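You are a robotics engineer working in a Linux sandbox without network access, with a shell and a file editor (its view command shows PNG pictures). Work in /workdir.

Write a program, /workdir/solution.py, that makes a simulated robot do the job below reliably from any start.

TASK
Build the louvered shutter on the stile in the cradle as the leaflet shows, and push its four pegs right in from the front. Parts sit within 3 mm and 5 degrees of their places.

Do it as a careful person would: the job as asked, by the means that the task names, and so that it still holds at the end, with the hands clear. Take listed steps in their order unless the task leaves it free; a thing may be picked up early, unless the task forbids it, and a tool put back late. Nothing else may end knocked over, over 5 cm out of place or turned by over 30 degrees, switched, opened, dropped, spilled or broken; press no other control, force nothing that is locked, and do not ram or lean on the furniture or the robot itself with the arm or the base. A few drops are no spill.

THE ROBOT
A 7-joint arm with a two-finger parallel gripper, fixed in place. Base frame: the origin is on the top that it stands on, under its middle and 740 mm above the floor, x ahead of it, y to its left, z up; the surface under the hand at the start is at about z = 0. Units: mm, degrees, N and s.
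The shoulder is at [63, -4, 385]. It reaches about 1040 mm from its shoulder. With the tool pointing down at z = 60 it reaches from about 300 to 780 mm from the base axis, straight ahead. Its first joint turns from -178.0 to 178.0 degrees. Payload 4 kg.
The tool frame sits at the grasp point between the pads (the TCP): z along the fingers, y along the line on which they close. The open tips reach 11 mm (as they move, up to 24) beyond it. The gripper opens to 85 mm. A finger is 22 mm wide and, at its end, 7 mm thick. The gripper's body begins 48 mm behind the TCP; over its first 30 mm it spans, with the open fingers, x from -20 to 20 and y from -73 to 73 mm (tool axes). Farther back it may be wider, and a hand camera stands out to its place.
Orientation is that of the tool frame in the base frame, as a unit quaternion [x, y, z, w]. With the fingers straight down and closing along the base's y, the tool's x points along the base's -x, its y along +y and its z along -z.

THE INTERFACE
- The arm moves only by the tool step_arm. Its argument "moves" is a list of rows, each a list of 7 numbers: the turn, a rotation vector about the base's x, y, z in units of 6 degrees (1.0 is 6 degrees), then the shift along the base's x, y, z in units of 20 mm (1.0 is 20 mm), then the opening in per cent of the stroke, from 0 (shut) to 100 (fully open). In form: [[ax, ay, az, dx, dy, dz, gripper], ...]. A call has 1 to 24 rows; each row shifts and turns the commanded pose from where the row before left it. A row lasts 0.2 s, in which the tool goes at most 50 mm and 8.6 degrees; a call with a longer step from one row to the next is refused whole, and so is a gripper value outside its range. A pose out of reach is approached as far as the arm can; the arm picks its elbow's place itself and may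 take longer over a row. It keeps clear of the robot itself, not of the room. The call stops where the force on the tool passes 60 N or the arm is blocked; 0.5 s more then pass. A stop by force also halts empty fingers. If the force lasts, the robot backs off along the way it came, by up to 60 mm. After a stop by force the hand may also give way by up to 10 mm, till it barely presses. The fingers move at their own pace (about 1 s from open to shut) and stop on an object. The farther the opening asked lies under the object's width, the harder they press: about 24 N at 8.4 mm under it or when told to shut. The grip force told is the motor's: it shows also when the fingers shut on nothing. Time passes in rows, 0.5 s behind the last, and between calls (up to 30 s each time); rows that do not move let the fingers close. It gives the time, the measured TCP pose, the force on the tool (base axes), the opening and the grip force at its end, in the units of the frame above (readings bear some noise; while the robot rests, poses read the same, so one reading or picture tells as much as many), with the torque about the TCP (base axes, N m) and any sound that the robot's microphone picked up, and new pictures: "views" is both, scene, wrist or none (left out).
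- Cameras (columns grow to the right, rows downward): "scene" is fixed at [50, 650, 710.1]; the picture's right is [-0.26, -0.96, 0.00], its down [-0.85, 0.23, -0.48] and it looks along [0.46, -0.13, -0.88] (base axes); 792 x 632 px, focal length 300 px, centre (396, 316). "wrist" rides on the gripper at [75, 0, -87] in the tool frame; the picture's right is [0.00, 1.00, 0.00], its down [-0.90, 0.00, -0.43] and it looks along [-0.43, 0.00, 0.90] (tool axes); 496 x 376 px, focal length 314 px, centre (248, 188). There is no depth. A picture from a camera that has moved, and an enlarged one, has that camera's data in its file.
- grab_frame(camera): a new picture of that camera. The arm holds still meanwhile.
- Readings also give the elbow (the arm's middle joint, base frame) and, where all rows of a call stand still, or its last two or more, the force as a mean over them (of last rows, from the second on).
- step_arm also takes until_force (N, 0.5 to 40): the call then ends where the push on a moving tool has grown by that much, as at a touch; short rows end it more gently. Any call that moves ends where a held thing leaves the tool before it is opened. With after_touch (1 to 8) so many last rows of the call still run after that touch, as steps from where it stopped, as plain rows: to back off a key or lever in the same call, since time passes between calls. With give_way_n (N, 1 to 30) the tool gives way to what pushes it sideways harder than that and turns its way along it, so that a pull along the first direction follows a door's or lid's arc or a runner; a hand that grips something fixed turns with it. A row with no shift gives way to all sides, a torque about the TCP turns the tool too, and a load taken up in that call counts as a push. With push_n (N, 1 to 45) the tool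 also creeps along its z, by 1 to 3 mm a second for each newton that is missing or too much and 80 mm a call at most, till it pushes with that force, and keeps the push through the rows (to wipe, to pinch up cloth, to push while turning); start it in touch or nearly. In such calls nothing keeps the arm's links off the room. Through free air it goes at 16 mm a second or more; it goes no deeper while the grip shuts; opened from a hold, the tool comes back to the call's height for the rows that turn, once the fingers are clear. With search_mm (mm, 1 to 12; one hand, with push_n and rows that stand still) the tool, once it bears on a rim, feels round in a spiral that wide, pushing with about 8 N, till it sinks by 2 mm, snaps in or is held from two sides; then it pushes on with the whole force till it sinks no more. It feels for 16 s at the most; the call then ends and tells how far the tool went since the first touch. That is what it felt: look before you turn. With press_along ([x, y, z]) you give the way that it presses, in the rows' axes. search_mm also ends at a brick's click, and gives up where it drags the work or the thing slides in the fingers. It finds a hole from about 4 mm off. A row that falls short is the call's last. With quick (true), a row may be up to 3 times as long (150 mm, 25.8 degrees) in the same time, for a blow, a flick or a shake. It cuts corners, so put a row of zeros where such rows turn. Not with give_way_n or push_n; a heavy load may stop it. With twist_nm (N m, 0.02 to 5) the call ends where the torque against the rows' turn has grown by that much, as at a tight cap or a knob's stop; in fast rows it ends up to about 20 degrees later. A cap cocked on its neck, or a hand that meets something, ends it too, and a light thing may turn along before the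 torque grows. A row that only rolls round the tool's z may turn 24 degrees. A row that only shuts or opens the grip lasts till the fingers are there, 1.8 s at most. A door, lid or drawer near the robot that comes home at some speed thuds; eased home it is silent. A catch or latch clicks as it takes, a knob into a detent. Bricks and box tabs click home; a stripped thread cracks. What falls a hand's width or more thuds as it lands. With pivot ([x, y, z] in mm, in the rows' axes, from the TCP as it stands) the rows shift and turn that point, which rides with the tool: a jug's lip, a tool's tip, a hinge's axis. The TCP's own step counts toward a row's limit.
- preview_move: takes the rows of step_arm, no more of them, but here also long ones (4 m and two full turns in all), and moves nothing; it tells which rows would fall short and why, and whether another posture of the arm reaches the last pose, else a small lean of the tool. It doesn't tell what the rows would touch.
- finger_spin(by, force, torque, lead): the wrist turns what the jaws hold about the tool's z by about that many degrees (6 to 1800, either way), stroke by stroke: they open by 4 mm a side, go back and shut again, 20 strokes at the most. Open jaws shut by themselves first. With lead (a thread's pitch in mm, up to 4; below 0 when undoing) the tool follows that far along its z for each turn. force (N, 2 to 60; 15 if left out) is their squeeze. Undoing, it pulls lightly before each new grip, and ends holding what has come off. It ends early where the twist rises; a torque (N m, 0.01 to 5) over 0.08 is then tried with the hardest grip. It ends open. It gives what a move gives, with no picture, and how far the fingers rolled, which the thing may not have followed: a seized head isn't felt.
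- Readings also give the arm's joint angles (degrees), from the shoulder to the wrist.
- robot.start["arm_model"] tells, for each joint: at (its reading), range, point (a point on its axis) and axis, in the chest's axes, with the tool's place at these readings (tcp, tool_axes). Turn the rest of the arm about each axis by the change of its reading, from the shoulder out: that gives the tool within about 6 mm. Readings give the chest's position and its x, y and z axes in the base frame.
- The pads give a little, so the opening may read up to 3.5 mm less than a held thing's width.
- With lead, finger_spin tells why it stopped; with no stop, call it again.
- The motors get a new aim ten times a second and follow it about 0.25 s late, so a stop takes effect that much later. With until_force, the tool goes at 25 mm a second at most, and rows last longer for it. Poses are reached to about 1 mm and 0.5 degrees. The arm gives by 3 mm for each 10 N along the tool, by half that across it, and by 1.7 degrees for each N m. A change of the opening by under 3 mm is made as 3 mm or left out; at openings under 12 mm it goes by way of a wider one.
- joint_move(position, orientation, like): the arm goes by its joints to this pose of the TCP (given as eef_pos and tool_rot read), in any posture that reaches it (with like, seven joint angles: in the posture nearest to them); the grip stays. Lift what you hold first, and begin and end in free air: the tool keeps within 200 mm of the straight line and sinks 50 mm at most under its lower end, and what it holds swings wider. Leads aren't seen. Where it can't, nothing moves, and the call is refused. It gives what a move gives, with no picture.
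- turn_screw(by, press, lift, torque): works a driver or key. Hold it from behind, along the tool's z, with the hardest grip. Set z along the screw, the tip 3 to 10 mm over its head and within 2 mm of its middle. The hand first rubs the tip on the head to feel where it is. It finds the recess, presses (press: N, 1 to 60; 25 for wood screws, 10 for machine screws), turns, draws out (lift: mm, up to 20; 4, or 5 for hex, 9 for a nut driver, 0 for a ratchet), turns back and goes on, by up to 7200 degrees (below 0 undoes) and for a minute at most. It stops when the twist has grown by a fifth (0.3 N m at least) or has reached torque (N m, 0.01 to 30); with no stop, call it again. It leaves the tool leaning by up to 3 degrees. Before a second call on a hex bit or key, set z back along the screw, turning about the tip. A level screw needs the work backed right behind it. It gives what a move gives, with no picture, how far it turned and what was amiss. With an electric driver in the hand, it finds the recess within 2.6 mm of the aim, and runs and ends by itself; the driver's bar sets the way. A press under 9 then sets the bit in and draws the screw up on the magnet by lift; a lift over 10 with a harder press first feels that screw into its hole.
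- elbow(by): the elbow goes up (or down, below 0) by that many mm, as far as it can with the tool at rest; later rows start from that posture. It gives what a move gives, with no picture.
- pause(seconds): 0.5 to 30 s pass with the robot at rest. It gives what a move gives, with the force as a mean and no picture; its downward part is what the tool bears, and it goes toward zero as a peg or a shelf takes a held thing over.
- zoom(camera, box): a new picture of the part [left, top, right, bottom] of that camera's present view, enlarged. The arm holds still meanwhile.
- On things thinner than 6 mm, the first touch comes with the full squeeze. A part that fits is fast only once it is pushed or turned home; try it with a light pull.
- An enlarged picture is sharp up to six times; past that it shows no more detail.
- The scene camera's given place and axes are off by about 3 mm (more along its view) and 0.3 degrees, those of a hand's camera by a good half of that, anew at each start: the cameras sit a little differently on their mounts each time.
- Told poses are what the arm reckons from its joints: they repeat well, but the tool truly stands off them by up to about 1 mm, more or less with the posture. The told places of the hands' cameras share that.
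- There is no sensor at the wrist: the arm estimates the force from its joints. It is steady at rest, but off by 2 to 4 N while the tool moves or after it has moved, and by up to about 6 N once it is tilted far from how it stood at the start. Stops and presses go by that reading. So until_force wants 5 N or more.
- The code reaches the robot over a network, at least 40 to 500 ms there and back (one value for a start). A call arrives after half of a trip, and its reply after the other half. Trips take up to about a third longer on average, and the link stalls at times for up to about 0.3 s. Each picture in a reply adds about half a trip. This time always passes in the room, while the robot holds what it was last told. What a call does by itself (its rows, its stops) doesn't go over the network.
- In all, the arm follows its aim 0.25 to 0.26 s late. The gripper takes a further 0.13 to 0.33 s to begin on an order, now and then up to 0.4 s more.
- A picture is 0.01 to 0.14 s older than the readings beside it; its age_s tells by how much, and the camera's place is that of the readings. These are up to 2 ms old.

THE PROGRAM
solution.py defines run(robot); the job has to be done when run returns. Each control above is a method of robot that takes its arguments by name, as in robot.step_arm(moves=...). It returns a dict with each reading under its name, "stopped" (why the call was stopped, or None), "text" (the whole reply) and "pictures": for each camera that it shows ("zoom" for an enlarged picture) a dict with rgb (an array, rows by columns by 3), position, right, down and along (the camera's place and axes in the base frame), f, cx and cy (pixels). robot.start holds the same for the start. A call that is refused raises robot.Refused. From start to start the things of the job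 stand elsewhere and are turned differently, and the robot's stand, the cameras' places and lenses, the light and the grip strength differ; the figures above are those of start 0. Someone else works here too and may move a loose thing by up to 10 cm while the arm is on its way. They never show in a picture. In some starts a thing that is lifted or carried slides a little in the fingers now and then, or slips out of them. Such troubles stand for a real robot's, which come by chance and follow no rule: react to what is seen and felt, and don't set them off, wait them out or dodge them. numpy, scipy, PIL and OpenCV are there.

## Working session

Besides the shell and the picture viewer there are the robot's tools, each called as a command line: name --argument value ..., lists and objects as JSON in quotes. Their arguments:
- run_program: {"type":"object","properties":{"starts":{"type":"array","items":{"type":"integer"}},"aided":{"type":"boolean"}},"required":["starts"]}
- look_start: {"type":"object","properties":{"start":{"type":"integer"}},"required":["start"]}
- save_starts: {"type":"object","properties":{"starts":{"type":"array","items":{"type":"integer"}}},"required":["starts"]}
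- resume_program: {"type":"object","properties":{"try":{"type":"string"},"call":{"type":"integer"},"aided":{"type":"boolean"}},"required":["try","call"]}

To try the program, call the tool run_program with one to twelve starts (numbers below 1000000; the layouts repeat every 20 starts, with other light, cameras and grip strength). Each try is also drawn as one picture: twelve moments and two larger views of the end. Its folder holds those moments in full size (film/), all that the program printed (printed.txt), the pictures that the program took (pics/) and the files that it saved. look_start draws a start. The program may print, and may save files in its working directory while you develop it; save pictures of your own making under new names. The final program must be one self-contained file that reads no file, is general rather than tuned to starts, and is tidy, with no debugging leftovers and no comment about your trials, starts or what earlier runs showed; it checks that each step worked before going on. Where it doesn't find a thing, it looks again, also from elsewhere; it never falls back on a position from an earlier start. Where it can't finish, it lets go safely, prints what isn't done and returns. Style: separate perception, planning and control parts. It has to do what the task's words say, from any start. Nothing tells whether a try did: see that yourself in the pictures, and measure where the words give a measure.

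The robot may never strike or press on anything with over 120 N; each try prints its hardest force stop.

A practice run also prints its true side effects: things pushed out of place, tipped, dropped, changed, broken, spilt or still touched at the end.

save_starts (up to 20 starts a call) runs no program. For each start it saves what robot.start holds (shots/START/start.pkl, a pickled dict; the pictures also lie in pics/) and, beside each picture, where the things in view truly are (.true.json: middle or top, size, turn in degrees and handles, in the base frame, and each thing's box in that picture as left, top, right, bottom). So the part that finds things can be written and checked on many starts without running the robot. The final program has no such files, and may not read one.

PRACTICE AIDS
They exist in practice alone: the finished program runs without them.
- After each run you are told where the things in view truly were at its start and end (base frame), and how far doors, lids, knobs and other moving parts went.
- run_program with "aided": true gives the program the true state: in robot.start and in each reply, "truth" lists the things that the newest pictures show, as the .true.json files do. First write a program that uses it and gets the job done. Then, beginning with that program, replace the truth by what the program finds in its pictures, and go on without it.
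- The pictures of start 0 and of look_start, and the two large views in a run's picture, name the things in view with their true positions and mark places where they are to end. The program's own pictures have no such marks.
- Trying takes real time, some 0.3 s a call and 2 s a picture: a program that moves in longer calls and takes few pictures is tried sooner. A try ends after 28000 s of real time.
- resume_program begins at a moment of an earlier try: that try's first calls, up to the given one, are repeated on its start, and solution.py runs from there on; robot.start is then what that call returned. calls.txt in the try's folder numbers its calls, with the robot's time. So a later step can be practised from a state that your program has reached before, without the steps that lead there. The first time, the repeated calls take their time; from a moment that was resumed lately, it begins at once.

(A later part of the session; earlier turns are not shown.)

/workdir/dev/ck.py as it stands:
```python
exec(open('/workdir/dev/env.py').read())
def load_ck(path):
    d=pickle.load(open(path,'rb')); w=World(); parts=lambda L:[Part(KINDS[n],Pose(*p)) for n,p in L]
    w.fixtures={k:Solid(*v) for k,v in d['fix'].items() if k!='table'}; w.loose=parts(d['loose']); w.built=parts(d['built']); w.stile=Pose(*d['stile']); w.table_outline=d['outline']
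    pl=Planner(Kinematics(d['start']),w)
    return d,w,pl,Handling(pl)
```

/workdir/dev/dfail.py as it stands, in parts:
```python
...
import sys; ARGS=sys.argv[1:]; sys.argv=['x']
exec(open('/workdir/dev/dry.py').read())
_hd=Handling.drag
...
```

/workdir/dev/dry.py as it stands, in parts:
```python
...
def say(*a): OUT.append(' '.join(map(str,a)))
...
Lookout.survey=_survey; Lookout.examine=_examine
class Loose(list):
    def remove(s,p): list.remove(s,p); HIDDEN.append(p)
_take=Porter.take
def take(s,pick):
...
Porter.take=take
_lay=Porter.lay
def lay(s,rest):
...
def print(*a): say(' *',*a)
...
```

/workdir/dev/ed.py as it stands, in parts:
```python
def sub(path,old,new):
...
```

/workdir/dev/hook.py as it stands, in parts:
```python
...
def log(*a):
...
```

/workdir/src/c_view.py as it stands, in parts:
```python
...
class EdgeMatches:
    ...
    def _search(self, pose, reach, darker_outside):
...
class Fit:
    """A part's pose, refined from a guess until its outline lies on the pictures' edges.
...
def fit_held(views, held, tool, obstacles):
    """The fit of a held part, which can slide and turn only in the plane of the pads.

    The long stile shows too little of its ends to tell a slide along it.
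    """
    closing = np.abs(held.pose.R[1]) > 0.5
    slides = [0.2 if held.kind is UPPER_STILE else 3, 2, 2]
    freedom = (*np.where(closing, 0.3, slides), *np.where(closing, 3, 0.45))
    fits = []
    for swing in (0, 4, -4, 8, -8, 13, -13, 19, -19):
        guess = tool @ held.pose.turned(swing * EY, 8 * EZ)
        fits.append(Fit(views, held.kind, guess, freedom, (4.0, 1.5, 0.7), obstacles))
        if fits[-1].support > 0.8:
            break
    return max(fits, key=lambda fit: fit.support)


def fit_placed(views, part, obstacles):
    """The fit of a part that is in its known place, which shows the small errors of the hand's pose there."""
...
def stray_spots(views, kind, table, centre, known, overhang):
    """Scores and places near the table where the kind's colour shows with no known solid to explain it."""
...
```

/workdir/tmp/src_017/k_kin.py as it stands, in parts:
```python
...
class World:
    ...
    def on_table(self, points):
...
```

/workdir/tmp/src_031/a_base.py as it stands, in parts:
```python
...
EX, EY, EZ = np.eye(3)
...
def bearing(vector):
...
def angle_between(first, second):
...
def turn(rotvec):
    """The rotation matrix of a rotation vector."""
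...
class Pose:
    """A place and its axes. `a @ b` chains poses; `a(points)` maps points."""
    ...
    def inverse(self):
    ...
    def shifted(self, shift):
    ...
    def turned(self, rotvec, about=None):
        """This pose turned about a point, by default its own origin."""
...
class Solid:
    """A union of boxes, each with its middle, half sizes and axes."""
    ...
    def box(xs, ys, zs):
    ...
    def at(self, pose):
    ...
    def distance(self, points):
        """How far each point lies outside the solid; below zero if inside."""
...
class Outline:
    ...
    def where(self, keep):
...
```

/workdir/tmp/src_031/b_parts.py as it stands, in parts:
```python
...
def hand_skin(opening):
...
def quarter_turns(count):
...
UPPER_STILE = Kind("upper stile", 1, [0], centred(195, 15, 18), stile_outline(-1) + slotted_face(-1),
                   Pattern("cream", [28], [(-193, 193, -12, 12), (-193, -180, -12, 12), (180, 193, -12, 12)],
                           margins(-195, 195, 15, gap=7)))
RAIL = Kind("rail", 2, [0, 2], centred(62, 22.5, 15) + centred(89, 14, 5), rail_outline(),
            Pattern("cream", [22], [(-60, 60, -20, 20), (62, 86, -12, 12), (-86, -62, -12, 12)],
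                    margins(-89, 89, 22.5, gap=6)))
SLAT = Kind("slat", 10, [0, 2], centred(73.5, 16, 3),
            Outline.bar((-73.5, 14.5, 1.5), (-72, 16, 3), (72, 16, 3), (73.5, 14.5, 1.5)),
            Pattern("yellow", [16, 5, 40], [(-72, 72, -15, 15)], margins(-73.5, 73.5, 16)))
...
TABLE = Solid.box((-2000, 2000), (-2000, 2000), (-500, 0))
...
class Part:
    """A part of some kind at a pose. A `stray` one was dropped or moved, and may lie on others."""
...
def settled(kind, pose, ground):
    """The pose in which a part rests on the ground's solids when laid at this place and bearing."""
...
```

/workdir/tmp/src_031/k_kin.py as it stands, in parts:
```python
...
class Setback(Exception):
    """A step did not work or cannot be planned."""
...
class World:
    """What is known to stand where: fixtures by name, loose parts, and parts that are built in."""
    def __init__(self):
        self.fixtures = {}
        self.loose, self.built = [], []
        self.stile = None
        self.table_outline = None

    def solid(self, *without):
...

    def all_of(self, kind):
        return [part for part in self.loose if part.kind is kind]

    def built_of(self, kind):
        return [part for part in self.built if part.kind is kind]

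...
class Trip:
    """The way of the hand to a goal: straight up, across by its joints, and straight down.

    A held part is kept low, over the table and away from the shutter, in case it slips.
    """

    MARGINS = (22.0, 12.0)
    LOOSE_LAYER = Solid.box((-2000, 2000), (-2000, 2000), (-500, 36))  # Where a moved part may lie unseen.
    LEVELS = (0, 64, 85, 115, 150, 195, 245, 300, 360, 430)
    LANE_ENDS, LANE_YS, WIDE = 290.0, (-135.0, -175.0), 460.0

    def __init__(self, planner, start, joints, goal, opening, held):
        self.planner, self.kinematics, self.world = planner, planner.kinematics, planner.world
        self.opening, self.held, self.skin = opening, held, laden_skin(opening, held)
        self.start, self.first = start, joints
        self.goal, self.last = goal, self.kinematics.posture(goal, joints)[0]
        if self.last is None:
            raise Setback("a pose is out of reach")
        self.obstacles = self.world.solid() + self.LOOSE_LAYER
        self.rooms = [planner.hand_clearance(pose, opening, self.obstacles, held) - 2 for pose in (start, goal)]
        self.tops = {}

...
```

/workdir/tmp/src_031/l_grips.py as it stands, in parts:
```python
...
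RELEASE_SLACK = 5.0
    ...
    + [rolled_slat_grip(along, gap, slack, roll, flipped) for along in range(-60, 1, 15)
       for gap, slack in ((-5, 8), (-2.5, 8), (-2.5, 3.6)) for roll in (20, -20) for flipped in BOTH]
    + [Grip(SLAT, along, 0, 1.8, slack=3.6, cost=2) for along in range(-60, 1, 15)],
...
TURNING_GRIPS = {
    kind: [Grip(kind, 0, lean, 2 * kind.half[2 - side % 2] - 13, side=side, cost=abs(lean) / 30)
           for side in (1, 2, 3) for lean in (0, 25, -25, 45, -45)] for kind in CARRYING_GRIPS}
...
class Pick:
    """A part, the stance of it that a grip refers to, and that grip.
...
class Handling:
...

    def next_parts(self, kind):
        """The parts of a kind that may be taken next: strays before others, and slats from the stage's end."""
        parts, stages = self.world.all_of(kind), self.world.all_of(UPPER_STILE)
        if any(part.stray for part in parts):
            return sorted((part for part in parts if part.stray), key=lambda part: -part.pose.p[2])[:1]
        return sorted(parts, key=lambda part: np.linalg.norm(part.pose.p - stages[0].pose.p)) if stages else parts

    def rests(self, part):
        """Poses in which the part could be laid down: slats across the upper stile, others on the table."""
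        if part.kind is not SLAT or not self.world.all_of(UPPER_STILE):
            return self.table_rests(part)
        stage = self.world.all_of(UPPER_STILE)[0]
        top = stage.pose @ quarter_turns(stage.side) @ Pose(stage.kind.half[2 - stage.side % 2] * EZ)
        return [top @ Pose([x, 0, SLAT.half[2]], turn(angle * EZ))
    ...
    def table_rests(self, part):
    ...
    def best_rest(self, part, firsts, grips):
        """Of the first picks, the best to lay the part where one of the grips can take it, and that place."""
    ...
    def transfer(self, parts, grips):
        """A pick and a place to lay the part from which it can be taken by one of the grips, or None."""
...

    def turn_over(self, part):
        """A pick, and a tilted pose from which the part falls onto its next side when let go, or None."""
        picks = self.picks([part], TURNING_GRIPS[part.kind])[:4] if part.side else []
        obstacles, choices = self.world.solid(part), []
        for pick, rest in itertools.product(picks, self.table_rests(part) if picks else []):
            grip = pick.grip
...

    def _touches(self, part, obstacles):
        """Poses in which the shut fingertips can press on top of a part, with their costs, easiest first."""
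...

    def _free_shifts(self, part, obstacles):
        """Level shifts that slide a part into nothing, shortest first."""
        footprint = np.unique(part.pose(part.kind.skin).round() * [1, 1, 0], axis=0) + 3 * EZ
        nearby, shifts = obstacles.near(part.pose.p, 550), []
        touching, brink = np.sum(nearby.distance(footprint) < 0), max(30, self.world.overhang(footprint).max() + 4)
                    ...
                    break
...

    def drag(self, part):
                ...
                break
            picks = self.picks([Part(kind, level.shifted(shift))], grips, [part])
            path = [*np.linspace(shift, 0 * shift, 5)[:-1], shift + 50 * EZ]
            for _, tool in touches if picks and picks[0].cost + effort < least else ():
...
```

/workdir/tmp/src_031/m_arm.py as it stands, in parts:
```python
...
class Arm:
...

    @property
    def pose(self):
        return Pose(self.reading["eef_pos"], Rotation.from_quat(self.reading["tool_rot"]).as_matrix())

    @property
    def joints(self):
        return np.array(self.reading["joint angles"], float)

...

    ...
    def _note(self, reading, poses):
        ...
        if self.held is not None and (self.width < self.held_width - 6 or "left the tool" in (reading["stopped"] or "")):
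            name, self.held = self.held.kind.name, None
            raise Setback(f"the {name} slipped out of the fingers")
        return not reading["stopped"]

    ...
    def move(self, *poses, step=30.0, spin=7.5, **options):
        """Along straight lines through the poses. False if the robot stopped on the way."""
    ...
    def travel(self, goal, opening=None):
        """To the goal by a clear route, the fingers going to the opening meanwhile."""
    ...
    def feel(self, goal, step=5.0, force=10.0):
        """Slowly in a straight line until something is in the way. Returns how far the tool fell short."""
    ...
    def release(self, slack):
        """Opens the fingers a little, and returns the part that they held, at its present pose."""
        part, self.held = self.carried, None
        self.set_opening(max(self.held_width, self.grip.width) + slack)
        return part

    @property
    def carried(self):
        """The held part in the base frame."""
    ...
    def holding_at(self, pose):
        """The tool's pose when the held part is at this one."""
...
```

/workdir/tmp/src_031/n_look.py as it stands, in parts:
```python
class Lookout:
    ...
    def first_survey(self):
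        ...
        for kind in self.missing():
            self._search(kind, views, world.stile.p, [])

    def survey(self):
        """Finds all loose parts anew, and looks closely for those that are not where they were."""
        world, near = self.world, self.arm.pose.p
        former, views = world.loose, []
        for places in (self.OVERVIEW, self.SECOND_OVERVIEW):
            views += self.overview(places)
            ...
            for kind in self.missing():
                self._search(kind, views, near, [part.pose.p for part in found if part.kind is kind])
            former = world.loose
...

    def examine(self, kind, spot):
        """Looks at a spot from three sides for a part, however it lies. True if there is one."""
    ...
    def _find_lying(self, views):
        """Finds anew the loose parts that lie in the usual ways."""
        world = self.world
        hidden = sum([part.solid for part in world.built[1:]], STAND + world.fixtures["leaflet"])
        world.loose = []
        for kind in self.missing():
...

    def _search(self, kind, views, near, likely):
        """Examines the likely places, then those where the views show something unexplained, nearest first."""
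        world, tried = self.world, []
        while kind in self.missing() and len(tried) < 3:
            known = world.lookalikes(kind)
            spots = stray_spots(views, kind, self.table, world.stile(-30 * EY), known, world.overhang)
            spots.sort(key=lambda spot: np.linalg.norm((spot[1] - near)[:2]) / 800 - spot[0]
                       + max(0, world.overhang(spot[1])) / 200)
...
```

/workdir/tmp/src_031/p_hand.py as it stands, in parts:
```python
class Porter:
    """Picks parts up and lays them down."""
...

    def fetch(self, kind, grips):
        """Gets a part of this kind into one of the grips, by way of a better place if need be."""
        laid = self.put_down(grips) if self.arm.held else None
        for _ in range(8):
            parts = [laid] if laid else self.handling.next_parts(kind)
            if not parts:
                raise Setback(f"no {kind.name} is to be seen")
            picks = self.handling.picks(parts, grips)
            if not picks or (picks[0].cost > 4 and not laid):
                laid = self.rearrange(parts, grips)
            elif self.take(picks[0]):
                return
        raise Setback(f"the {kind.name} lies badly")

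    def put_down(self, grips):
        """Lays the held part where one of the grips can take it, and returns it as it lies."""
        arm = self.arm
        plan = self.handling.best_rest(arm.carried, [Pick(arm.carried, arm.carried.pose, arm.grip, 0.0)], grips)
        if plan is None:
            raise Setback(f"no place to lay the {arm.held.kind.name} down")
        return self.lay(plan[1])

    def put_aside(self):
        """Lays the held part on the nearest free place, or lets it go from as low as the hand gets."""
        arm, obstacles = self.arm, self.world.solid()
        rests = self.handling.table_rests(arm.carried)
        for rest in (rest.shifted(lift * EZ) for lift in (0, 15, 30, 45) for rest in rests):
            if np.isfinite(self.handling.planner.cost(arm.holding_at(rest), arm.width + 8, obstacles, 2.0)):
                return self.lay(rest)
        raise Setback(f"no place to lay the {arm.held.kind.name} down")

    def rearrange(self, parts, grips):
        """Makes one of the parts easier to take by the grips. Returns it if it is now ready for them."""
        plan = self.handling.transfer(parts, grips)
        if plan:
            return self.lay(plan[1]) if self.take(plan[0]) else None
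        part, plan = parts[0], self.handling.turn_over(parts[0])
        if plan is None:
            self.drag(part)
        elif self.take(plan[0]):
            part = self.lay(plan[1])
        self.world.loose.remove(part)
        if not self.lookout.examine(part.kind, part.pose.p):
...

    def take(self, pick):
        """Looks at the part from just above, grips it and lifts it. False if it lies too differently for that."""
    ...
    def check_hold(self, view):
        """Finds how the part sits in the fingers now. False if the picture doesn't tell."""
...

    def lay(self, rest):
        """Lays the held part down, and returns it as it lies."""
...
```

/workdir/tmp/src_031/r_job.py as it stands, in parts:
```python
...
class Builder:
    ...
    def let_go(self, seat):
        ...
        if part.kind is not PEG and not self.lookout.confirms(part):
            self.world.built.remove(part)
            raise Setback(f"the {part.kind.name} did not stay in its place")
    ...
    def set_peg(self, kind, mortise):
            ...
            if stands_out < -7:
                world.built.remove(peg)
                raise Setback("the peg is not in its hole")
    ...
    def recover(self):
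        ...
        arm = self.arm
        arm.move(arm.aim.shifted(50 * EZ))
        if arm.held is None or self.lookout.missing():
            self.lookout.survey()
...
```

```bash
cd /workdir; cat dev/hook.py | cut -c1-220; grep -h " fit " runs/030_start3[0-3]/log.txt | head -12 | cut -c1-200
```

```text
# ---- development hooks: logging, checkpoints
import traceback
KINDS={k.name:k for k in (UPPER_STILE,RAIL,SLAT,PEG,LOWER_STILE)}
class Proxy:
    def __init__(s,r,n=0): s.r=r; s.start=r.start; s.n=n; s.t=r.start['time']; s.last=None; s.Refused=r.Refused
    def __getattr__(s,name):
        f=getattr(s.r,name)
        def g(**k):
            s.n+=1
            try: out=f(**k)
            except s.r.Refused as e: log('REFUSED',name,str(e)[:200]); raise
            if name=='joint_move' and (VERB or np.abs(np.array(out['joint angles'])-k['like']).max()>12): log('jm',np.round(k['like']),np.round(out['joint angles']))
            pass; s.t=out.get('time',s.t) or s.t; s.last=out
            if name=='elbow': log('ELBOW',k,out['joint angles'],out['eef_pos'])
            if name in('grab_frame','zoom'): s.lastpic=s.n
            if out.get('stopped'): log('STOP',out['stopped'][:150],'F',out.get('ft_force'))
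            for line in out.get('text','').split('\n'):
                if 'sound' in line.lower() or 'heard' in line.lower(): log('SOUND',line[:200])
            return out
        return g
PX=None; B=None; LOGF=None
def log(*a):
    global LOGF
    if LOGF is None: LOGF=open('log.txt','w')
    print('[%d %.0f]'%(PX.n,PX.t),*a,file=LOGF,flush=True)
def wrap(cls,name,after):
    f=getattr(cls,name) if cls else globals()[name]
    def g(*a,**k):
        r=f(*a,**k); after(r,*a,**k); return r
    setattr(cls,name,g) if cls else globals().__setitem__(name,g)
def logfit(tag):
    def after(fit,views,*a,**k):
        if len(views)>3 and tag=='lying': return
        guess={'lying':lambda:a[1],'held':lambda:a[1]@a[0].pose,'built':lambda:a[0].pose}[tag]()
        kind=a[0] if tag=='lying' else a[0].kind
        log('fit',tag,kind.name,pp(fit.pose,guess),'sup %.2f end %.2f n %d'%(fit.support,fit.end_support,fit.count))
        try: Image.fromarray(fit_image(fit)).save('f%03d_%s_%s.jpg'%(PX.n,tag,kind.name.split()[0]),quality=88)
        except Exception as e: log('draw',e)
    return after
if 'NOHOOK' not in globals():
    wrap(None,'fit_lying',logfit('lying')); wrap(None,'fit_held',logfit('held')); wrap(None,'fit_placed',logfit('built'))
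    wrap(Arm,'feel',lambda r,s,goal,*a,**k: log('feel',round(r,1),'err',(s.pose.p-goal.p).round(1),'F',s.force,'T',s.reading['wrist_torque']))
    wrap(Arm,'travel',lambda r,s,goal,*a,**k: log('travel',goal.p.round(),'err',(s.pose.p-goal.p).round(1),'q',s.joints.round().astype(int)) if np.linalg.norm(s.pose.p-goal.p)>1.5 or VERB else None)
    wrap(Arm,'set_opening',lambda r,s,o: log('opening',round(o,1),'->',r,'grip',s.reading['grip_force']))
    wrap(None,'find_stray',lambda r,views,kind,table,spot,*a: log('stray',kind.name,spot.round(),len(views),r and (pp(r.pose),r.pose.x.round(2),r.pose.z.round(2))))
    wrap(Lookout,'survey',lambda r,s: log('survey',[(p.kind.name,p.pose.p.round().tolist()) for p in s.world.loose if p.stray],'missing',[k.name for k in s.missing()]))
    wrap(Lookout,'measure_peg',lambda r,s,*a: log('gap',round(r,1)))
    wrap(None,'is_in_place',lambda r,*a: r or log('NOT IN PLACE'))
    _pg=peg_gap
    def peg_gap(views,seat,stile,ob):
        S=lambda x:(x.centres,x.halves,x.axes)
        pickle.dump(dict(views=[(v.rgb.astype(np.uint8),P2(v.camera),v.f,v.centre,v.clear.astype(np.uint8)) for v in views],kind=stile.kind.name,table=P2(seat),spot=P2(stile.pose),known=S(ob),ground=S(ob)),open('gap%d.pk
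        return _pg(views,seat,stile,ob)
    wrap(Builder,'poke_peg',lambda r,s,*a: log('poke',round(r,1)))
    wrap(Builder,'pinch_peg',lambda r,s,*a: log('pinch',round(r,1)))
    wrap(Builder,'lower_stile',lambda r,s,*a: log('lower_stile',round(r,1)))
    wrap(Handling,'drag',lambda r,s,p: log('dragplan',p.kind.name,r and (r[0].p.round(),r[0].z.round(2),np.round(r[1]))))
    wrap(Handling,'turn_over',lambda r,s,p: log('turnplan',p.kind.name,p.side,r and pp(r[1])))
    _init=Trip.__init__
    def _trip(s,planner,start,joints,goal,opening,held):
        global TRIP
        TRIP=(P2(start),joints,P2(goal),opening); _init(s,planner,start,joints,goal,opening,held)
    Trip.__init__=_trip
    def _chk(r,s,seat):
        part=s.world.built[-1]
        if part.kind is not PEG: log('check'); fit_placed([s.arm.view()],part,s.world.solid(part))
    if 'CHECK' in globals(): wrap(Builder,'let_go',_chk)
    _fs=find_stray
    def find_stray(views,kind,table,spot,known,ground):
        S=lambda x:(x.centres,x.halves,x.axes)
        pickle.dump(dict(views=[(v.rgb.astype(np.uint8),P2(v.camera),v.f,v.centre,v.clear.astype(np.uint8)) for v in views],kind=kind.name,table=table,spot=spot,known=S(known),ground=S(ground)),open('stray%d.pkl'%PX.n,'w
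        return _fs(views,kind,table,spot,known,ground)
TRIP=None
VERB=False
def P2(p): return None if p is None else (p.p,p.R)
def dump(b,name):
    w,a=b.world,b.arm
    parts=lambda L:[(p.kind.name,P2(p.pose)) for p in L]
    strays=[p.stray for p in w.loose]
    d=dict(n=PX.n,trip=TRIP,strays=strays,fix={k:(v.centres,v.halves,v.axes) for k,v in w.fixtures.items()},loose=parts(w.loose),built=parts(w.built),stile=P2(w.stile),outline=w.table_outline,
      aim=P2(a.aim),opening=a.opening,mount=P2(a.mount),held=parts([a.held]) if a.held else None,hw=a.held_width,grip=a.grip and (P2(a.grip.pose),P2(a.grip.closed),a.grip.width,a.grip.opening),table=b.lookout.table,
      start={k:v for k,v in START.items() if k!='pictures'}|{'pictures':{'wrist':START['pictures']['wrist']}})
    pickle.dump(d,open('ck_%s.pkl'%name.replace(' ',''),'wb'))
def restore(robot,path):
    global START
    d=pickle.load(open(path,'rb')); now=robot.start; START=robot.start=d['start']; robot.n=d['n']
    b=Builder(robot); w,a=b.world,b.arm; parts=lambda L:[Part(KINDS[n],Pose(*p)) for n,p in L]
    w.fixtures={k:Solid(*v) for k,v in d['fix'].items() if k!='table'}; w.loose=parts(d['loose']); w.built=parts(d['built']); w.stile=Pose(*d['stile']); w.table_outline=d['outline']
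    a.aim=Pose(*d['aim']); a.opening=d['opening']; a.mount=Pose(*d['mount']); a.held=parts(d['held'])[0] if d['held'] else None; a.held_width=d['hw']; b.lookout.table=d['table']
    for p,f in zip(w.loose,d.get('strays',[])): p.stray=f
    a.reading=now if 'eef_pos' in now and 'joint angles' in now else robot.pause(seconds=0.5)
    return b
RESUME=None; UNTIL=None; AFTER=None
_print=print
def print(*a,**k):
    _print(*a,**k)
    if 'file' not in k and PX is not None:
        log('PRINT',*a)
        if B is not None and B.world.built: dump(B,'fail%d'%PX.n)
def run(robot):
    global PX,B,START
    PX=robot=Proxy(robot); START=robot.start
    B=builder=restore(robot,RESUME[0]) if RESUME else Builder(robot)
    steps=builder.steps(); names=[n for n,_ in steps]
    try:
        for name,step in steps[names.index(RESUME[1]) if RESUME else 0:names.index(UNTIL) if UNTIL else None]:
            log('=====',name)
            if builder.world.stile is not None: dump(builder,name)
            if not builder.attempt(name,step): print('FAILED at',name); break
        else:
            dump(builder,'end')
            if AFTER: AFTER(builder)
        if not UNTIL: builder.withdraw()
    except Exception: print(traceback.format_exc())
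    print('calls',PX.n,'time',PX.t)
[24 74] fit lying rail [-0.7   0.53  0.  ] rv [ 0.    0.   -0.02] sup 0.91 end 0.77 n 126
[45 130] fit lying rail [-0.02 -0.   -0.12] rv [-0.04 -0.08  0.  ] sup 0.97 end 0.95 n 664
[48 138] fit lying rail [-0.23  0.07  0.  ] rv [ 0.    0.   -0.01] sup 1.00 end 1.00 n 138
[57 156] fit held rail [ 5.06 -0.89 -3.79] rv [ 0.15  0.81 -0.05] sup 0.95 end 0.90 n 96
[57 156] fit built lower stile [0.63 0.12 0.12] rv [ 0.   -0.    0.01] sup 0.95 end 0.73 n 130
[67 174] fit lying rail [-0.94  0.24  0.  ] rv [ 0.    0.   -0.18] sup 0.98 end 0.97 n 164
[75 193] fit held rail [ 1.32  2.35 -2.76] rv [-0.5  -0.1   0.23] sup 0.94 end 1.00 n 95
[82 205] fit lying rail [ 0.17 -1.93  0.  ] rv [ 0.    0.   -0.37] sup 0.95 end 0.90 n 186
[89 223] fit held rail [ 1.22 -0.51 -0.51] rv [0.08 1.67 0.03] sup 0.84 end 0.65 n 95
[89 223] fit built lower stile [0.81 0.34 0.06] rv [ 0.    0.   -0.04] sup 0.95 end 0.73 n 95
[98 242] fit lying slat [ 0.62 -0.77 -0.28] rv [-2.15  0.17  0.19] sup 0.98 end 0.96 n 120
[106 260] fit held slat [-1.63 -0.73  0.31] rv [ 1.38 -0.23 -0.39] sup 0.96 end 0.85 n 67
```

```bash
cd /workdir; python3 - <<'E'
import re,glob,numpy as np,collections
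D=collections.defaultdict(list); big=[]
for f in glob.glob('runs/03[01]_*/log.txt')+glob.glob('runs/02[6-9]_*/log.txt'):
    for l in open(f):
        m=re.search(r'fit held (\w+)[ a-z]*\[(.*?)\] rv \[(.*?)\] sup ([\d.]+) end ([\d.]+) n (\d+)',l)
        if m:
            p=np.array(m[2].split(),float); r=np.array(m[3].split(),float)
            D[m[1]].append((float(m[4]),float(m[5]),np.linalg.norm(p),np.linalg.norm(r)))
            if float(m[4])<0.7 or float(m[5])<0.45 or np.linalg.norm(r)>8 or np.linalg.norm(p)>8: big.append((f.split('/')[1],l.strip()))
for k,v in D.items():
    v=np.array(v); print(k,len(v)); print(np.percentile(v,[0,1,5,25,50,95,99,100],axis=0).round(2).T)
print(len(big))
for b in big[:70]: print(b[0],re.sub(r' +',' ',b[1]))
E
```

```text
rail 68
[[0.75 0.76 0.81 0.89 0.94 0.99 0.99 1.  ]
 [0.55 0.55 0.59 0.8  0.9  1.   1.   1.  ]
 [0.3  0.36 0.53 0.97 1.4  3.73 8.1  8.94]
 [0.1  0.11 0.12 0.21 0.32 1.45 1.86 1.92]]
slat 529
[[ 0.68  0.81  0.94  1.    1.    1.    1.    1.  ]
 [ 0.23  0.53  0.93  1.    1.    1.    1.    1.  ]
 [ 0.1   0.24  0.54  0.97  1.36  3.11  6.89 26.01]
 [ 0.06  0.1   0.15  0.3   0.45  2.65  4.61 22.38]]
upper 88
[[0.34 0.78 0.86 0.95 0.98 1.   1.   1.  ]
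 [0.21 0.31 0.74 1.   1.   1.   1.   1.  ]
 [0.04 0.06 0.17 0.41 0.75 3.24 5.23 6.5 ]
 [0.06 0.06 0.1  0.21 0.33 1.35 4.72 6.47]]
peg 128
[[ 0.32  0.38  0.76  0.86  0.9   0.97  0.99  1.  ]
 [ 0.55  0.63  0.69  0.85  0.91  1.    1.    1.  ]
 [ 0.19  0.26  0.45  0.82  1.26  2.97  7.38  9.26]
 [ 0.06  0.07  0.12  0.28  0.47  6.35 21.45 21.9 ]]
18
031_start52 [172 482] fit held slat [-2.89 0.15 2.14] rv [-0.13 0.36 -0.08] sup 0.68 end 0.25 n 62
031_start46 [326 650] fit held slat [ -3.17 -1.49 -25.77] rv [-0.25 19.2 -0.17] sup 0.71 end 0.23 n 67
031_start46 [561 1074] fit held peg [-5.88 -0.33 5.43] rv [0.07 4.98 0.02] sup 0.88 end 0.77 n 35
031_start46 [576 1090] fit held peg [ 1.98 -0.13 -2.34] rv [ -0.17 -17.42 -0.06] sup 0.53 end 0.62 n 23
031_start46 [583 1098] fit held peg [-2.62 -0.01 0.68] rv [ 0.02 21.9 0.02] sup 0.32 end 0.65 n 11
031_start46 [588 1106] fit held peg [-1.35 -0. 0.35] rv [ 0.07 21.69 -0.02] sup 0.32 end 0.65 n 11
031_start38 [309 654] fit held slat [ -4.82 -1.13 -23.74] rv [-0.5 22.37 0.08] sup 1.00 end 1.00 n 97
031_start38 [425 917] fit held slat [ 3.79 -1.03 -17. ] rv [-0.59 11.52 -0.28] sup 0.76 end 0.30 n 50
031_start38 [432 926] fit held slat [-2.76 -0.25 0.6 ] rv [-0.16 -0.4 -0.1 ] sup 0.80 end 0.30 n 56
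031_start38 [439 934] fit held slat [2.67 0.32 0.09] rv [-0.29 -0.07 0.09] sup 0.81 end 0.35 n 58
030_start31 [539 1244] fit held peg [ 8.9 0.43 -2.51] rv [ -0.12 -17.62 -0.93] sup 1.00 end 1.00 n 44
030_start31 [546 1255] fit held peg [-1.31 0.14 -0.56] rv [-0.1 20.81 0.44] sup 0.90 end 0.88 n 36
027_start27 [484 920] fit held upper stile [ 0.94 0.5 -0.79] rv [-0.22 -4.44 -0.41] sup 0.87 end 0.21 n 104
027_start27 [486 922] fit held upper stile [-0.04 -0.2 0.36] rv [ 0.04 0.15 -0.04] sup 0.88 end 0.32 n 106
026_start4 [883 1921] fit held upper stile [-0.92 0.08 0.26] rv [-0.01 3.72 0.81] sup 0.34 end 1.00 n 35
026_start16 [76 213] fit held rail [8.89 0.7 0.68] rv [-0.63 1.48 0.87] sup 0.89 end 1.00 n 63
026_start16 [459 1012] fit held slat [-12.63 0.46 1.85] rv [ 0.61 -0.06 -0.11] sup 0.76 end 0.50 n 51
026_start16 [630 1356] fit held slat [ -5.84 0.96 -25.33] rv [ 1.07 21.47 0.12] sup 1.00 end 1.00 n 92
```

```bash
cd /workdir; kill -- -$(cat /tmp/bash_jobs.1000/9690ee5ac421/pid) 2>/dev/null; tail -n +25 tmp/s0.txt | cut -c1-150; tail -n +22 tmp/s1.txt | cut -c1-150; cat > tmp/e1.py <<'E'
import sys; sys.path.insert(0,'dev')
from ed import sub
# ---- world
sub('src/k_kin.py','''        self.loose, self.built = [], []
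        self.stile = None
''','''        self.loose, self.built = [], []
        self.last_seen = {}
        self.stile = None
''')
sub('src/k_kin.py','''    def all_of(self, kind):
''','''    def lose(self, part):
        """Notes that a part is no longer known to be where it was."""
        self.loose, self.built = ([other for other in parts if other is not part] for parts in (self.loose, self.built))
        self.last_seen[part.kind] = part.pose.p * [1, 1, 0]

    def all_of(self, kind):
''')
sub('src/k_kin.py','''    A held part is kept low, over the table and away from the shutter, in case it slips.
    """

    MARGINS = (22.0, 12.0)
    LOOSE_LAYER = Solid.box((-2000, 2000), (-2000, 2000), (-500, 36))  # Where a moved part may lie unseen.
''','''    A held part is kept low, over the table and away from the shutter, in case it slips, but with
    room to droop in the fingers above the layer in which a moved part may lie unseen.
    """

    MARGINS = (22.0, 12.0)
    LOOSE_LAYER = 36.0
''')
sub('src/k_kin.py','''        self.obstacles = self.world.solid() + self.LOOSE_LAYER
''','''        droop = 0.0 if held is None else 0.45 * np.linalg.norm(held.pose.p)
        self.obstacles = self.world.solid() + TABLE.at(Pose((self.LOOSE_LAYER + droop) * EZ))
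''')
# ---- arm
sub('src/m_arm.py','''            name, self.held = self.held.kind.name, None
            raise Setback(f"the {name} slipped out of the fingers")
''','''            part, self.held = self.carried, None
            self.planner.world.lose(part)
            raise Setback(f"the {part.kind.name} slipped out of the fingers")
''')
# ---- held fit
sub('src/c_view.py','''    slides = [0.2 if held.kind is UPPER_STILE else 3, 2, 2]
    freedom = (*np.where(closing, 0.3, slides), *np.where(closing, 3, 0.45))
    fits = []
    for swing in (0, 4, -4, 8, -8, 13, -13, 19, -19):
        guess = tool @ held.pose.turned(swing * EY, 8 * EZ)
        fits.append(Fit(views, held.kind, guess, freedom, (4.0, 1.5, 0.7), obstacles))
        if fits[-1].support > 0.8:
            break
    return max(fits, key=lambda fit: fit.support)
''','''    play, slides = (0.2, [0]) if held.kind is UPPER_STILE else (3, [0, 9, -9, 18, -18])
    freedom = (*np.where(closing, 0.3, [play, 2, 2]), *np.where(closing, 3, 0.45))
    fits = []
    for slide, swing in itertools.product(slides, (0, 4, -4, 8, -8, 13, -13, 19, -19, 26, -26, 34, -34)):
        guess = tool @ held.pose.shifted(slide * held.pose.x * [1, 0, 1]).turned(swing * EY, 8 * EZ)
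        fits.append(Fit(views, held.kind, guess, freedom, (4.0, 1.5, 0.7), obstacles))
        if fits[-1].support > 0.8 and fits[-1].end_support > 0.55:
            return fits[-1]
    return max(fits, key=lambda fit: fit.support + 0.3 * fit.end_support + 0.1 * (fit is fits[0]))
''')
# ---- lookout
sub('src/n_look.py','''            self._search(kind, views, world.stile.p, [])''','''            self._search(kind, views, [])''')
sub('src/n_look.py','''        world, near = self.world, self.arm.pose.p
        former, views = world.loose, []
''','''        world = self.world
        former, views = world.loose, []
''')
sub('src/n_look.py','''self._search(kind, views, near, [part''','''self._search(kind, views, [part''')
sub('src/n_look.py','''    def _search(self, kind, views, near, likely):
        """Examines the likely places, then those where the views show something unexplained, nearest first."""
        world, tried = self.world, []
''','''    def _search(self, kind, views, likely):
        """Examines the likely places, then those where the views show something unexplained or a part was last seen."""
        world, tried = self.world, []
        near = world.last_seen.get(kind, world.stile.p)
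''')
sub('src/n_look.py','''            spots = stray_spots(views, kind, self.table, world.stile(-30 * EY), known, world.overhang)
''','''            spots = [(0.3, near)] + stray_spots(views, kind, self.table, world.stile(-30 * EY), known, world.overhang)
''')
# ---- handling
sub('src/l_grips.py','for roll in (20, -20) for flipped','for roll in (14, -14) for flipped')
sub('src/l_grips.py','2 * kind.half[2 - side % 2] - 13','2 * kind.half[2 - side % 2] - 10')
sub('src/l_grips.py','''    def next_parts(self, kind):
        """The parts of a kind that may be taken next: strays before others, and slats from the stage's end."""
        parts, stages = self.world.all_of(kind), self.world.all_of(UPPER_STILE)
        if any(part.stray for part in parts):
            return sorted((part for part in parts if part.stray), key=lambda part: -part.pose.p[2])[:1]
        return sorted(parts, key=lambda part: np.linalg.norm(part.pose.p - stages[0].pose.p)) if stages else parts

    def rests(self, part):
        """Poses in which the part could be laid down: slats across the upper stile, others on the table."""
        if part.kind is not SLAT or not self.world.all_of(UPPER_STILE):
            return self.table_rests(part)
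        stage = self.world.all_of(UPPER_STILE)[0]
''','''    def _is_covered(self, part):
        lifted = part.solid.at(Pose(4 * EZ))
        return any(lifted.distance(other.pose(other.kind.skin)).min() < -0.5
                   for other in self.world.loose if other.stray and other.pose.p[2] > part.pose.p[2])

    def next_parts(self, kind):
        """Groups of the uncovered parts of a kind: each stray by itself, then the others from the stage's end."""
        stage, parts = self.world.stage, self.world.all_of(kind)
        parts = [part for part in parts if not self._is_covered(part)] or parts
        parts.sort(key=lambda part: np.linalg.norm(part.pose.p - stage.pose.p) if stage else 0)
        strays = sorted((part for part in parts if part.stray), key=lambda part: -part.pose.p[2])
        return list(filter(None, [[part] for part in strays] + [[part for part in parts if not part.stray]]))

    def rests(self, part):
        """Poses in which the part could be laid down: slats across the stage, others on the table."""
        stage = self.world.stage
        if part.kind is not SLAT or stage is None:
            return self.table_rests(part)
''')
sub('src/k_kin.py','''    def built_of(self, kind):
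''','''    @property
    def stage(self):
        """The upper stile while it lies on the table, where slats are laid across it to be gripped anew."""
        return next(iter(self.all_of(UPPER_STILE)), None)

    def built_of(self, kind):
''')
s=open('src/l_grips.py').read()
a=s.index('    def turn_over(self, part):'); b=s.index('    def _touches(self')
s=s[:a]+'''    def way_to_take(self, groups, grips, limit):
        """The next pick from the groups of parts, and the place to lay the part if it has to be gripped anew.

        A pick by one of the grips that costs more than the limit is the last choice.
        """
        for parts in groups:
            picks = self.picks(parts, grips)
            plan = None if picks and picks[0].cost <= limit else self.transfer(parts, grips)
            if plan or picks:
                return plan or (picks[0], None)
        return None, None

    @staticmethod
    def _past_balance(kind, grip):
        """The pose of a part on its edge, as far past its balance as keeps the hand off the table."""
        balance, skin = np.degrees(np.arctan2(grip.width, grip.height)), hand_skin(round(grip.width + RELEASE_SLACK))
        for beyond in (11, 8, 5, 3):
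            tilt = (balance + beyond) * (1 if grip.side == 1 else -1)
            tilted = on_table(kind, Pose(axes=turn(tilt * EX)) @ quarter_turns(-grip.side))
            if (tilted @ grip.closed)(skin)[:, 2].min() > 2:
                break
        return tilted

    def turn_over(self, part):
        """A pick, a pose from which the part tips onto its next side, and the shift that lets it; or None."""
        picks = self.picks([part], TURNING_GRIPS[part.kind])[:4] if part.side else []
        obstacles, choices = self.world.solid(part), []
        for pick, rest in itertools.product(picks, self.table_rests(part) if picks else []):
            tilted = Pose(rest.p * [1, 1, 0], rest.R) @ self._past_balance(part.kind, pick.grip)
            tool = tilted @ pick.grip.closed
            away = -30 * np.sign(rest.y @ tool.z) * rest.y
            cost = max(self.planner.cost(tool.shifted(shift), pick.grip.width + RELEASE_SLACK, obstacles, 1.0)
                       for shift in (0 * EZ, 50 * EZ, away))
            choices.append((pick.cost + cost + np.linalg.norm(rest.p - part.pose.p) / 300, pick, tilted, away))
        cost, *plan = min(choices, key=lambda choice: choice[0], default=[np.inf])
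        return plan if np.isfinite(cost) else None

'''+s[b:]
open('src/l_grips.py','w').write(s)
sub('src/l_grips.py','''        footprint = np.unique(part.pose(part.kind.skin).round() * [1, 1, 0], axis=0) + 3 * EZ
''','''        points = part.pose(part.kind.skin)
        footprint = np.unique(points.round() * [1, 1, 0], axis=0) + (max(0, points[:, 2].min()) + 3) * EZ
''')
sub('src/l_grips.py','''            picks = self.picks([Part(kind, level.shifted(shift))], grips, [part])
''','''            moved = level.shifted(shift) if part.side else settled(kind, level.shifted(shift), obstacles)
            picks = self.picks([Part(kind, moved)], grips, [part])
''')
# ---- porter
s=open('src/p_hand.py').read()
a=s.index('    def fetch(self'); b=s.index('    def take(self')
s=s[:a]+'''    def fetch(self, kind, grips):
        """Gets a part of this kind into one of the grips, by way of a better place if need be."""
        laid = self.put_down(grips) if self.arm.held else None
        for _ in range(10):
            groups = [[laid]] if laid else self.handling.next_parts(kind)
            if not groups:
                raise Setback(f"no {kind.name} is to be seen")
            pick, rest = self.handling.way_to_take(groups, grips, np.inf if laid else 4.0)
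            if pick is None:
                laid = None
                self.rearrange([parts[0] for parts in groups])
            elif self.take(pick):
                if rest is None:
                    return
                laid = self.lay(rest)
        raise Setback(f"the {kind.name} lies badly")

    def put_down(self, grips):
        """Lays the held part down, if possible where one of the grips can take it, and returns it as it lies."""
        part, grip = self.arm.carried, copy.copy(self.arm.grip)
        grip.pose = self.arm.held.pose.inverse()
        plan = self.handling.best_rest(part, [Pick(part, part.pose, grip, 0.0)], grips)
        return self.lay(plan[1]) if plan else self.put_aside()

    def put_aside(self):
        """Lays the held part on the nearest free place, or lets it go from as low as the hand gets."""
        arm, obstacles = self.arm, self.world.solid()
        rests = self.handling.table_rests(arm.carried)
        for rest in (rest.shifted(lift * EZ) for lift in (0, 15, 30, 45) for rest in rests):
            if np.isfinite(self.handling.planner.cost(arm.holding_at(rest), arm.width + 8, obstacles, 2.0)):
                return self.lay(rest)
        raise Setback(f"no place to lay the {arm.held.kind.name} down")

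    def rearrange(self, parts):
        """Turns over or drags one of these parts, which can't be taken as they lie, and finds it again."""
        for part in parts:
            if self.turn_over(part) or self.drag(part):
                self.world.lose(part)
                if self.lookout.examine(part.kind, part.pose.p):
                    return
                raise Setback(f"the {part.kind.name} is not where it was left")
        self.world.lose(parts[0])
        raise Setback(f"no way to take the {parts[0].kind.name}")

    def turn_over(self, part):
        """Stands a part on its edge and draws the fingers from under it. False if there is no way to."""
        arm, plan = self.arm, self.handling.turn_over(part)
        if plan is None:
            return False
        pick, tilted, away = plan
        if self.take(pick):
            self.lower(tilted.shifted(-EZ))
            part.pose = arm.release(RELEASE_SLACK).pose
            arm.move(arm.aim.shifted(away), step=3)
            arm.move(arm.aim.shifted(50 * EZ))
        return True

    def drag(self, part):
        """Draws a part over the table with the shut fingertips. False if there is no way to."""
        arm, plan = self.arm, self.handling.drag(part)
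        if plan is None:
            return False
        touch, shift = plan
        self.handling.failures.append(touch)
        arm.travel(touch.shifted(50 * EZ), 0)
        arm.move(touch.shifted(14 * EZ))
        arm.feel(touch.shifted(-min(10, part.pose.p[2]) * EZ))
        pressed = arm.aim.shifted(-2.5 * EZ)
        arm.move(pressed)
        arm.move(pressed.shifted(shift), step=5, until_force=20)
        part.pose = part.pose.shifted((arm.aim.p - pressed.p) * [1, 1, 0])
        arm.move(arm.aim.shifted(55 * EZ))
        return True

'''+s[b:]
a=s.index('    def lay(self')
s=s[:a]+'''    def lower(self, rest):
        """Brings the held part down to a pose; returns the height that it was lowered by."""
        arm, stage = self.arm, self.world.stage
        height = max(35.0, 55.0 - rest(arm.held.kind.skin)[:, 2].min())
        arm.travel(arm.holding_at(rest.shifted(height * EZ)))
        view = arm.view()
        self.check_hold(view)
        if stage and stage.solid.distance(rest.p[None])[0] < 5:
            if fit_placed([view], stage, self.world.solid(stage) + arm.carried.solid).support < 0.4:
                self.world.lose(stage)
                raise Setback("the upper stile is not where it was")
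        arm.move(arm.holding_at(rest.shifted(height * EZ)))
        arm.feel(arm.holding_at(rest.shifted(0.3 * EZ)))
        return height

    def lay(self, rest):
        """Lays the held part down, and returns it as it lies."""
        arm, height = self.arm, self.lower(rest)
        part = arm.release(8)
        part.pose = settled(part.kind, part.pose, self.world.solid())
        self.world.loose.append(part)
        back = arm.aim.shifted(-22 * arm.aim.z)
        arm.move(back, back.shifted((height - 10) * EZ))
        return part

'''
s=s.replace('self.world.loose.remove(part)','self.world.lose(part)')
open('src/p_hand.py','w').write(s)
# ---- job
sub('src/r_job.py','self.world.built.remove(part)','self.world.lose(part)')
sub('src/r_job.py','world.built.remove(peg)','world.lose(peg)')
sub('src/r_job.py','''        arm.move(arm.aim.shifted(50 * EZ))
        if arm.held is None''','''        if arm.aim.p[2] < 270:
            arm.move(arm.aim.shifted(50 * EZ))
        if arm.held is None''')
E
python3 tmp/e1.py; head -22 src/a_base.py; sed -n '/^class Solid/,/^class Outline/p' src/a_base.py | grep -n "def \|\"\"\""
```

```text
031_start52/stray122 rail [344 679  15] s0 roll  0 0.76 0.78  518 | [344 680  13] s0 roll  0 0.92 0.91  623 8s
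031_start52/stray757 upper [398  66  31] s0 roll 15 0.59 0.40  429 | [401  67  25] s3 roll  2 0.74 0.86  984 10s
031_start52/stray789 upper [397  65  31] s0 roll 16 0.61 0.40  447 | [401  66  25] s1 roll  2 0.87 0.90  691 7s
145 cases
031_start52/stray46 rail [462 706  15] s0 roll  0 0.79 0.93  549 | [462 705  13] s0 roll  4 0.95 0.91  697 8s
031_start52/stray77 rail None                                                 | [426 382  35] s0 roll 14 0.94 0.89  679 6s
031_start52/stray821 upper [397  64  31] s0 roll 16 0.60 0.39  438 | [401  66  24] s3 roll  3 0.76 0.86 1044 10s
031_start52/stray853 upper [397  64  31] s0 roll 16 0.60 0.37  436 | [401  65  25] s1 roll  2 0.78 0.90 1068 12s
145 cases
"""Builds a louvered shutter on the cradled stile and pins it with four pegs.

Lengths are in mm and angles in degrees, in the robot's base frame unless a
name says otherwise. The file has four parts: geometry, perception, planning
and control; the job itself comes last.
"""
import functools
import itertools
import re

import cv2
import numpy as np
from scipy.optimize import least_squares
from scipy.spatial import ConvexHull
from scipy.spatial.transform import Rotation

# =============================================================================
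# Geometry
# =============================================================================

EX, EY, EZ = np.eye(3)

2:    """A union of boxes, each with its middle, half sizes and axes."""
4:    def __init__(self, centres=(), halves=(), axes=()):
9:    def box(xs, ys, zs):
13:    def __add__(self, other):
17:    def at(self, pose):
20:    def grown(self, margin):
23:    def near(self, point, radius):
27:    def _local(self, points):
30:    def _distances(self, points):
35:    def distance(self, points):
36:        """How far each point lies outside the solid; below zero if inside."""
39:    def _free_share(self, starts, ends):
40:        """The share of each straight way that lies before the solid."""
48:    def hides(self, eye, points):
49:        """Whether the solid stands between the eye and each point."""
52:    def top_under(self, points, ceiling):
53:        """The height of the solid's top, or of the table, at each point's place."""
57:    def corners(self):
61:    def skin(self, spacing):
62:        """Points all over the surface."""
```

```bash
cd /workdir; python3 - <<'E'
import sys; sys.path.insert(0,'dev')
from ed import sub
sub('src/a_base.py','import functools\n','import copy\nimport functools\n')
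sub('dev/dry.py','''class Loose(list):
    def remove(s,p): list.remove(s,p); HIDDEN.append(p)
''','''Loose=list
_lose=World.lose
def lose(s,p):
    if p in s.loose: HIDDEN.append(p)
    _lose(s,p)
World.lose=lose
''')
s=open('dev/dry.py').read()
a=s.index('_lay=Porter.lay'); b=s.index('_pinch=')
s=s[:a]+'''_turn=Porter.turn_over
def turn_over(s,part):
    r=_turn(s,part)
    if r and part not in s.world.loose:
        rest=part.pose; k=part.side
        tilt=angle_between((rest@quarter_turns(k)).z,EZ)
        k=0 if k in part.kind.alike or part.kind is RAIL else k
        if part.kind is not UPPER_STILE or abs(rest.z[2])>0.3: k=0 if rest.z[2]>0 or part.kind is not UPPER_STILE else (1 if (rest@quarter_turns(1)).z[2]>0 else 3)
        part.pose=on_table(part.kind,Pose(rest.p,turn(bearing(rest.x)*EZ))@quarter_turns(-k)); say('  turned to',part.side); HIDDEN.append(part)
    return r
Porter.turn_over=turn_over
_drag=Porter.drag
def drag(s,part):
    a=part.pose.p.copy(); t=time.time(); r=_drag(s,part); say('  drag',r,part.kind.name,(s.world.stile.R.T@(part.pose.p-a)).round(),'%.0fs'%(time.time()-t))
    if r and abs(part.pose.z[2])>0.85 and part.side==0: part.pose=settled(part.kind,part.pose,s.world.solid(part))
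    return r
Porter.drag=drag
'''+s[b:]
open('dev/dry.py','w').write(s)
E
cat dev/sv.py; cat dev/feas.py | head -30; cat dev/build.sh; cat dev/t35.py; ls tmp/noway_*
```

```text
# usage: sv.py stray.pkl... : redo find_stray, draw each view with the result (red) and known solids near (blue)
exec(open('/workdir/dev/sd.py').read())
rows=[]
for f in sys.argv[1:]:
    V,kind,table,spot,known,ground=load_stray(f); t=time.time(); r=find_stray(V,kind,table,spot,known,ground)
    print(f,r and (r.pose.p.round(1),r.pose.x.round(2),r.pose.z.round(2)),'%.0fs'%(time.time()-t)); row=[]
    for v in V:
        im=np.ascontiguousarray(v.rgb.astype(np.uint8))
        if r: draw_solid(im,v,r.solid)
        row.append(im)
    while len(row)<3: row.append(row[0]*0)
    rows.append(np.hstack(row))
Image.fromarray(np.vstack(rows)).save('/workdir/tmp/m.png')
exec(open('/workdir/dev/env.py').read())
def setup(s):
    st,lf,P=layout(s); w=World(); w.stile=st; w.loose=P; w.built=[Part(LOWER_STILE,st)]
    w.fixtures['cradle']=CRADLE.at(st); w.fixtures['leaflet']=LEAFLET.at(lf); w.mark_table()
    pl=Planner(Kinematics(start(s)),w); return w,pl,Handling(pl)
def gd(g): return 'p%s z%s'%(np.round(g.pose.p).astype(int),np.round(g.pose.z,1))
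def do(w,h,kind,grips,seats,lead,label):
    t0=time.time()
    G=h.usable(grips,seats,lead) if lead is not None else grips
    if not G: print('  ',label,'NO USABLE GRIP'); return
    P=h.picks(w.all_of(kind),G) if kind is not SLAT else []
    msg=''
    if not P or P[0].cost>4:
        try:
            first,rest=h.transfer(w.all_of(kind),G)
        except Setback as e: print('  ',label,'FAIL',e); return
        msg='via %s c%.1f rest %s'%(gd(first.grip),first.cost,pp(rest,w.stile))
        first.part.pose=rest; P=h.picks([first.part],G)
    p=P[0]; w.loose.remove(p.part)
    cs=[h.seat_cost(p.grip.pose,p.grip.opening,x,lead if lead is not None else EZ*30) for x in seats]
    w.built.append(Part(kind,seats[int(np.argmin(cs))]))
    if kind is not SLAT or p.cost>2.5 or first.cost>2.5 or min(cs)>2.5: print('  ',label,gd(p.grip),'c%.1f'%p.cost,'seat',np.round(cs,1),msg,'t%.1f'%(time.time()-t0))
if __name__=='__main__':
  for s in map(int,sys.argv[1:]):
    w,pl,h=setup(s); st=w.stile; print(s,pp(st))
    for m in (0,1): do(w,h,RAIL,RAIL_GRIPS,rail_seats(st,m),EZ*45,'rail%d'%m)
    for i in range(10): do(w,h,SLAT,[h.slat_grip(i)],[slat_seat(st,i)],None,'slat%d'%i)
    do(w,h,UPPER_STILE,STILE_GRIPS,stile_seats(st),EZ*45,'stile')
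    for up in (0,1):
        for m in (0,1): do(w,h,PEG,PEG_GRIPS,[peg_seat(stile_seats(st)[0] if up else st,m,up).shifted(-st.y*10)],-st.y*35,'peg%d%d'%(up,m))
#!/bin/bash
# usage: build.sh final | build.sh 'python lines'
cd /workdir
if [ "$1" = final ]; then cat src/*.py > solution.py; else (cat src/*.py dev/dbg.py; echo "$PRE"; cat dev/hook.py; echo "$1"; shift; for f in "$@"; do cat $f; done) > solution.py; fi
python3 -c "exec(compile(open('/workdir/solution.py').read(),'solution.py','exec'))"
exec(open('/workdir/dev/ck.py').read())
for f in sorted(glob.glob('/workdir/tmp/noway_*.pkl')):
    d,w,pl,h=load_ck(f); part=w.loose[d['idx']]; t=time.time()
    P=h.picks([part],AWKWARD_GRIPS[part.kind]); plan=h.transfer([part],[SLAT_GRIPS[0]])
    print(f,len(P),plan and (plan[0].tool.p.round(),plan[0].tool.z.round(2),round(plan[0].cost,1),plan[1].p.round()),'%.1fs'%(time.time()-t))
tmp/noway_11_12.pkl
tmp/noway_11_15.pkl
tmp/noway_11_17.pkl
tmp/noway_12_2.pkl
tmp/noway_13_0.pkl
```

```bash
cd /workdir; export OMP_NUM_THREADS=1; (python3 dev/t35.py > tmp/t35.txt 2>&1 &) ; python3 dev/sv.py runs/031_start52/stray757.pkl runs/031_start52/stray789.pkl runs/031_start52/stray853.pkl; cat tmp/t35.txt
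```

```text
runs/031_start52/stray757.pkl (array([401.3,  67.5,  24.8]), array([ 0.99, -0.1 ,  0.05]), array([-0.1 , -0.99, -0.04])) 7s
runs/031_start52/stray789.pkl (array([400.9,  66.2,  24.6]), array([ 0.99, -0.1 ,  0.06]), array([0.1 , 0.99, 0.03])) 7s
runs/031_start52/stray853.pkl (array([400.7,  65.1,  25.1]), array([-0.99,  0.1 , -0.06]), array([-0.1 , -0.99, -0.04])) 7s
/workdir/tmp/noway_11_12.pkl 2 (array([469.,  81.,  27.]), array([ 0.1 ,  0.04, -0.99]), np.float64(4.6), array([454., -47.,  39.])) 2.6s
/workdir/tmp/noway_11_15.pkl 0 None 0.9s
/workdir/tmp/noway_11_17.pkl 10 (array([ 173., -402.,   27.]), array([ 0.05, -0.11, -0.99]), np.float64(4.7), array([ 110., -352.,   39.])) 1.9s
/workdir/tmp/noway_12_2.pkl 0 None 2.4s
/workdir/tmp/noway_13_0.pkl 4 None 2.5s
```

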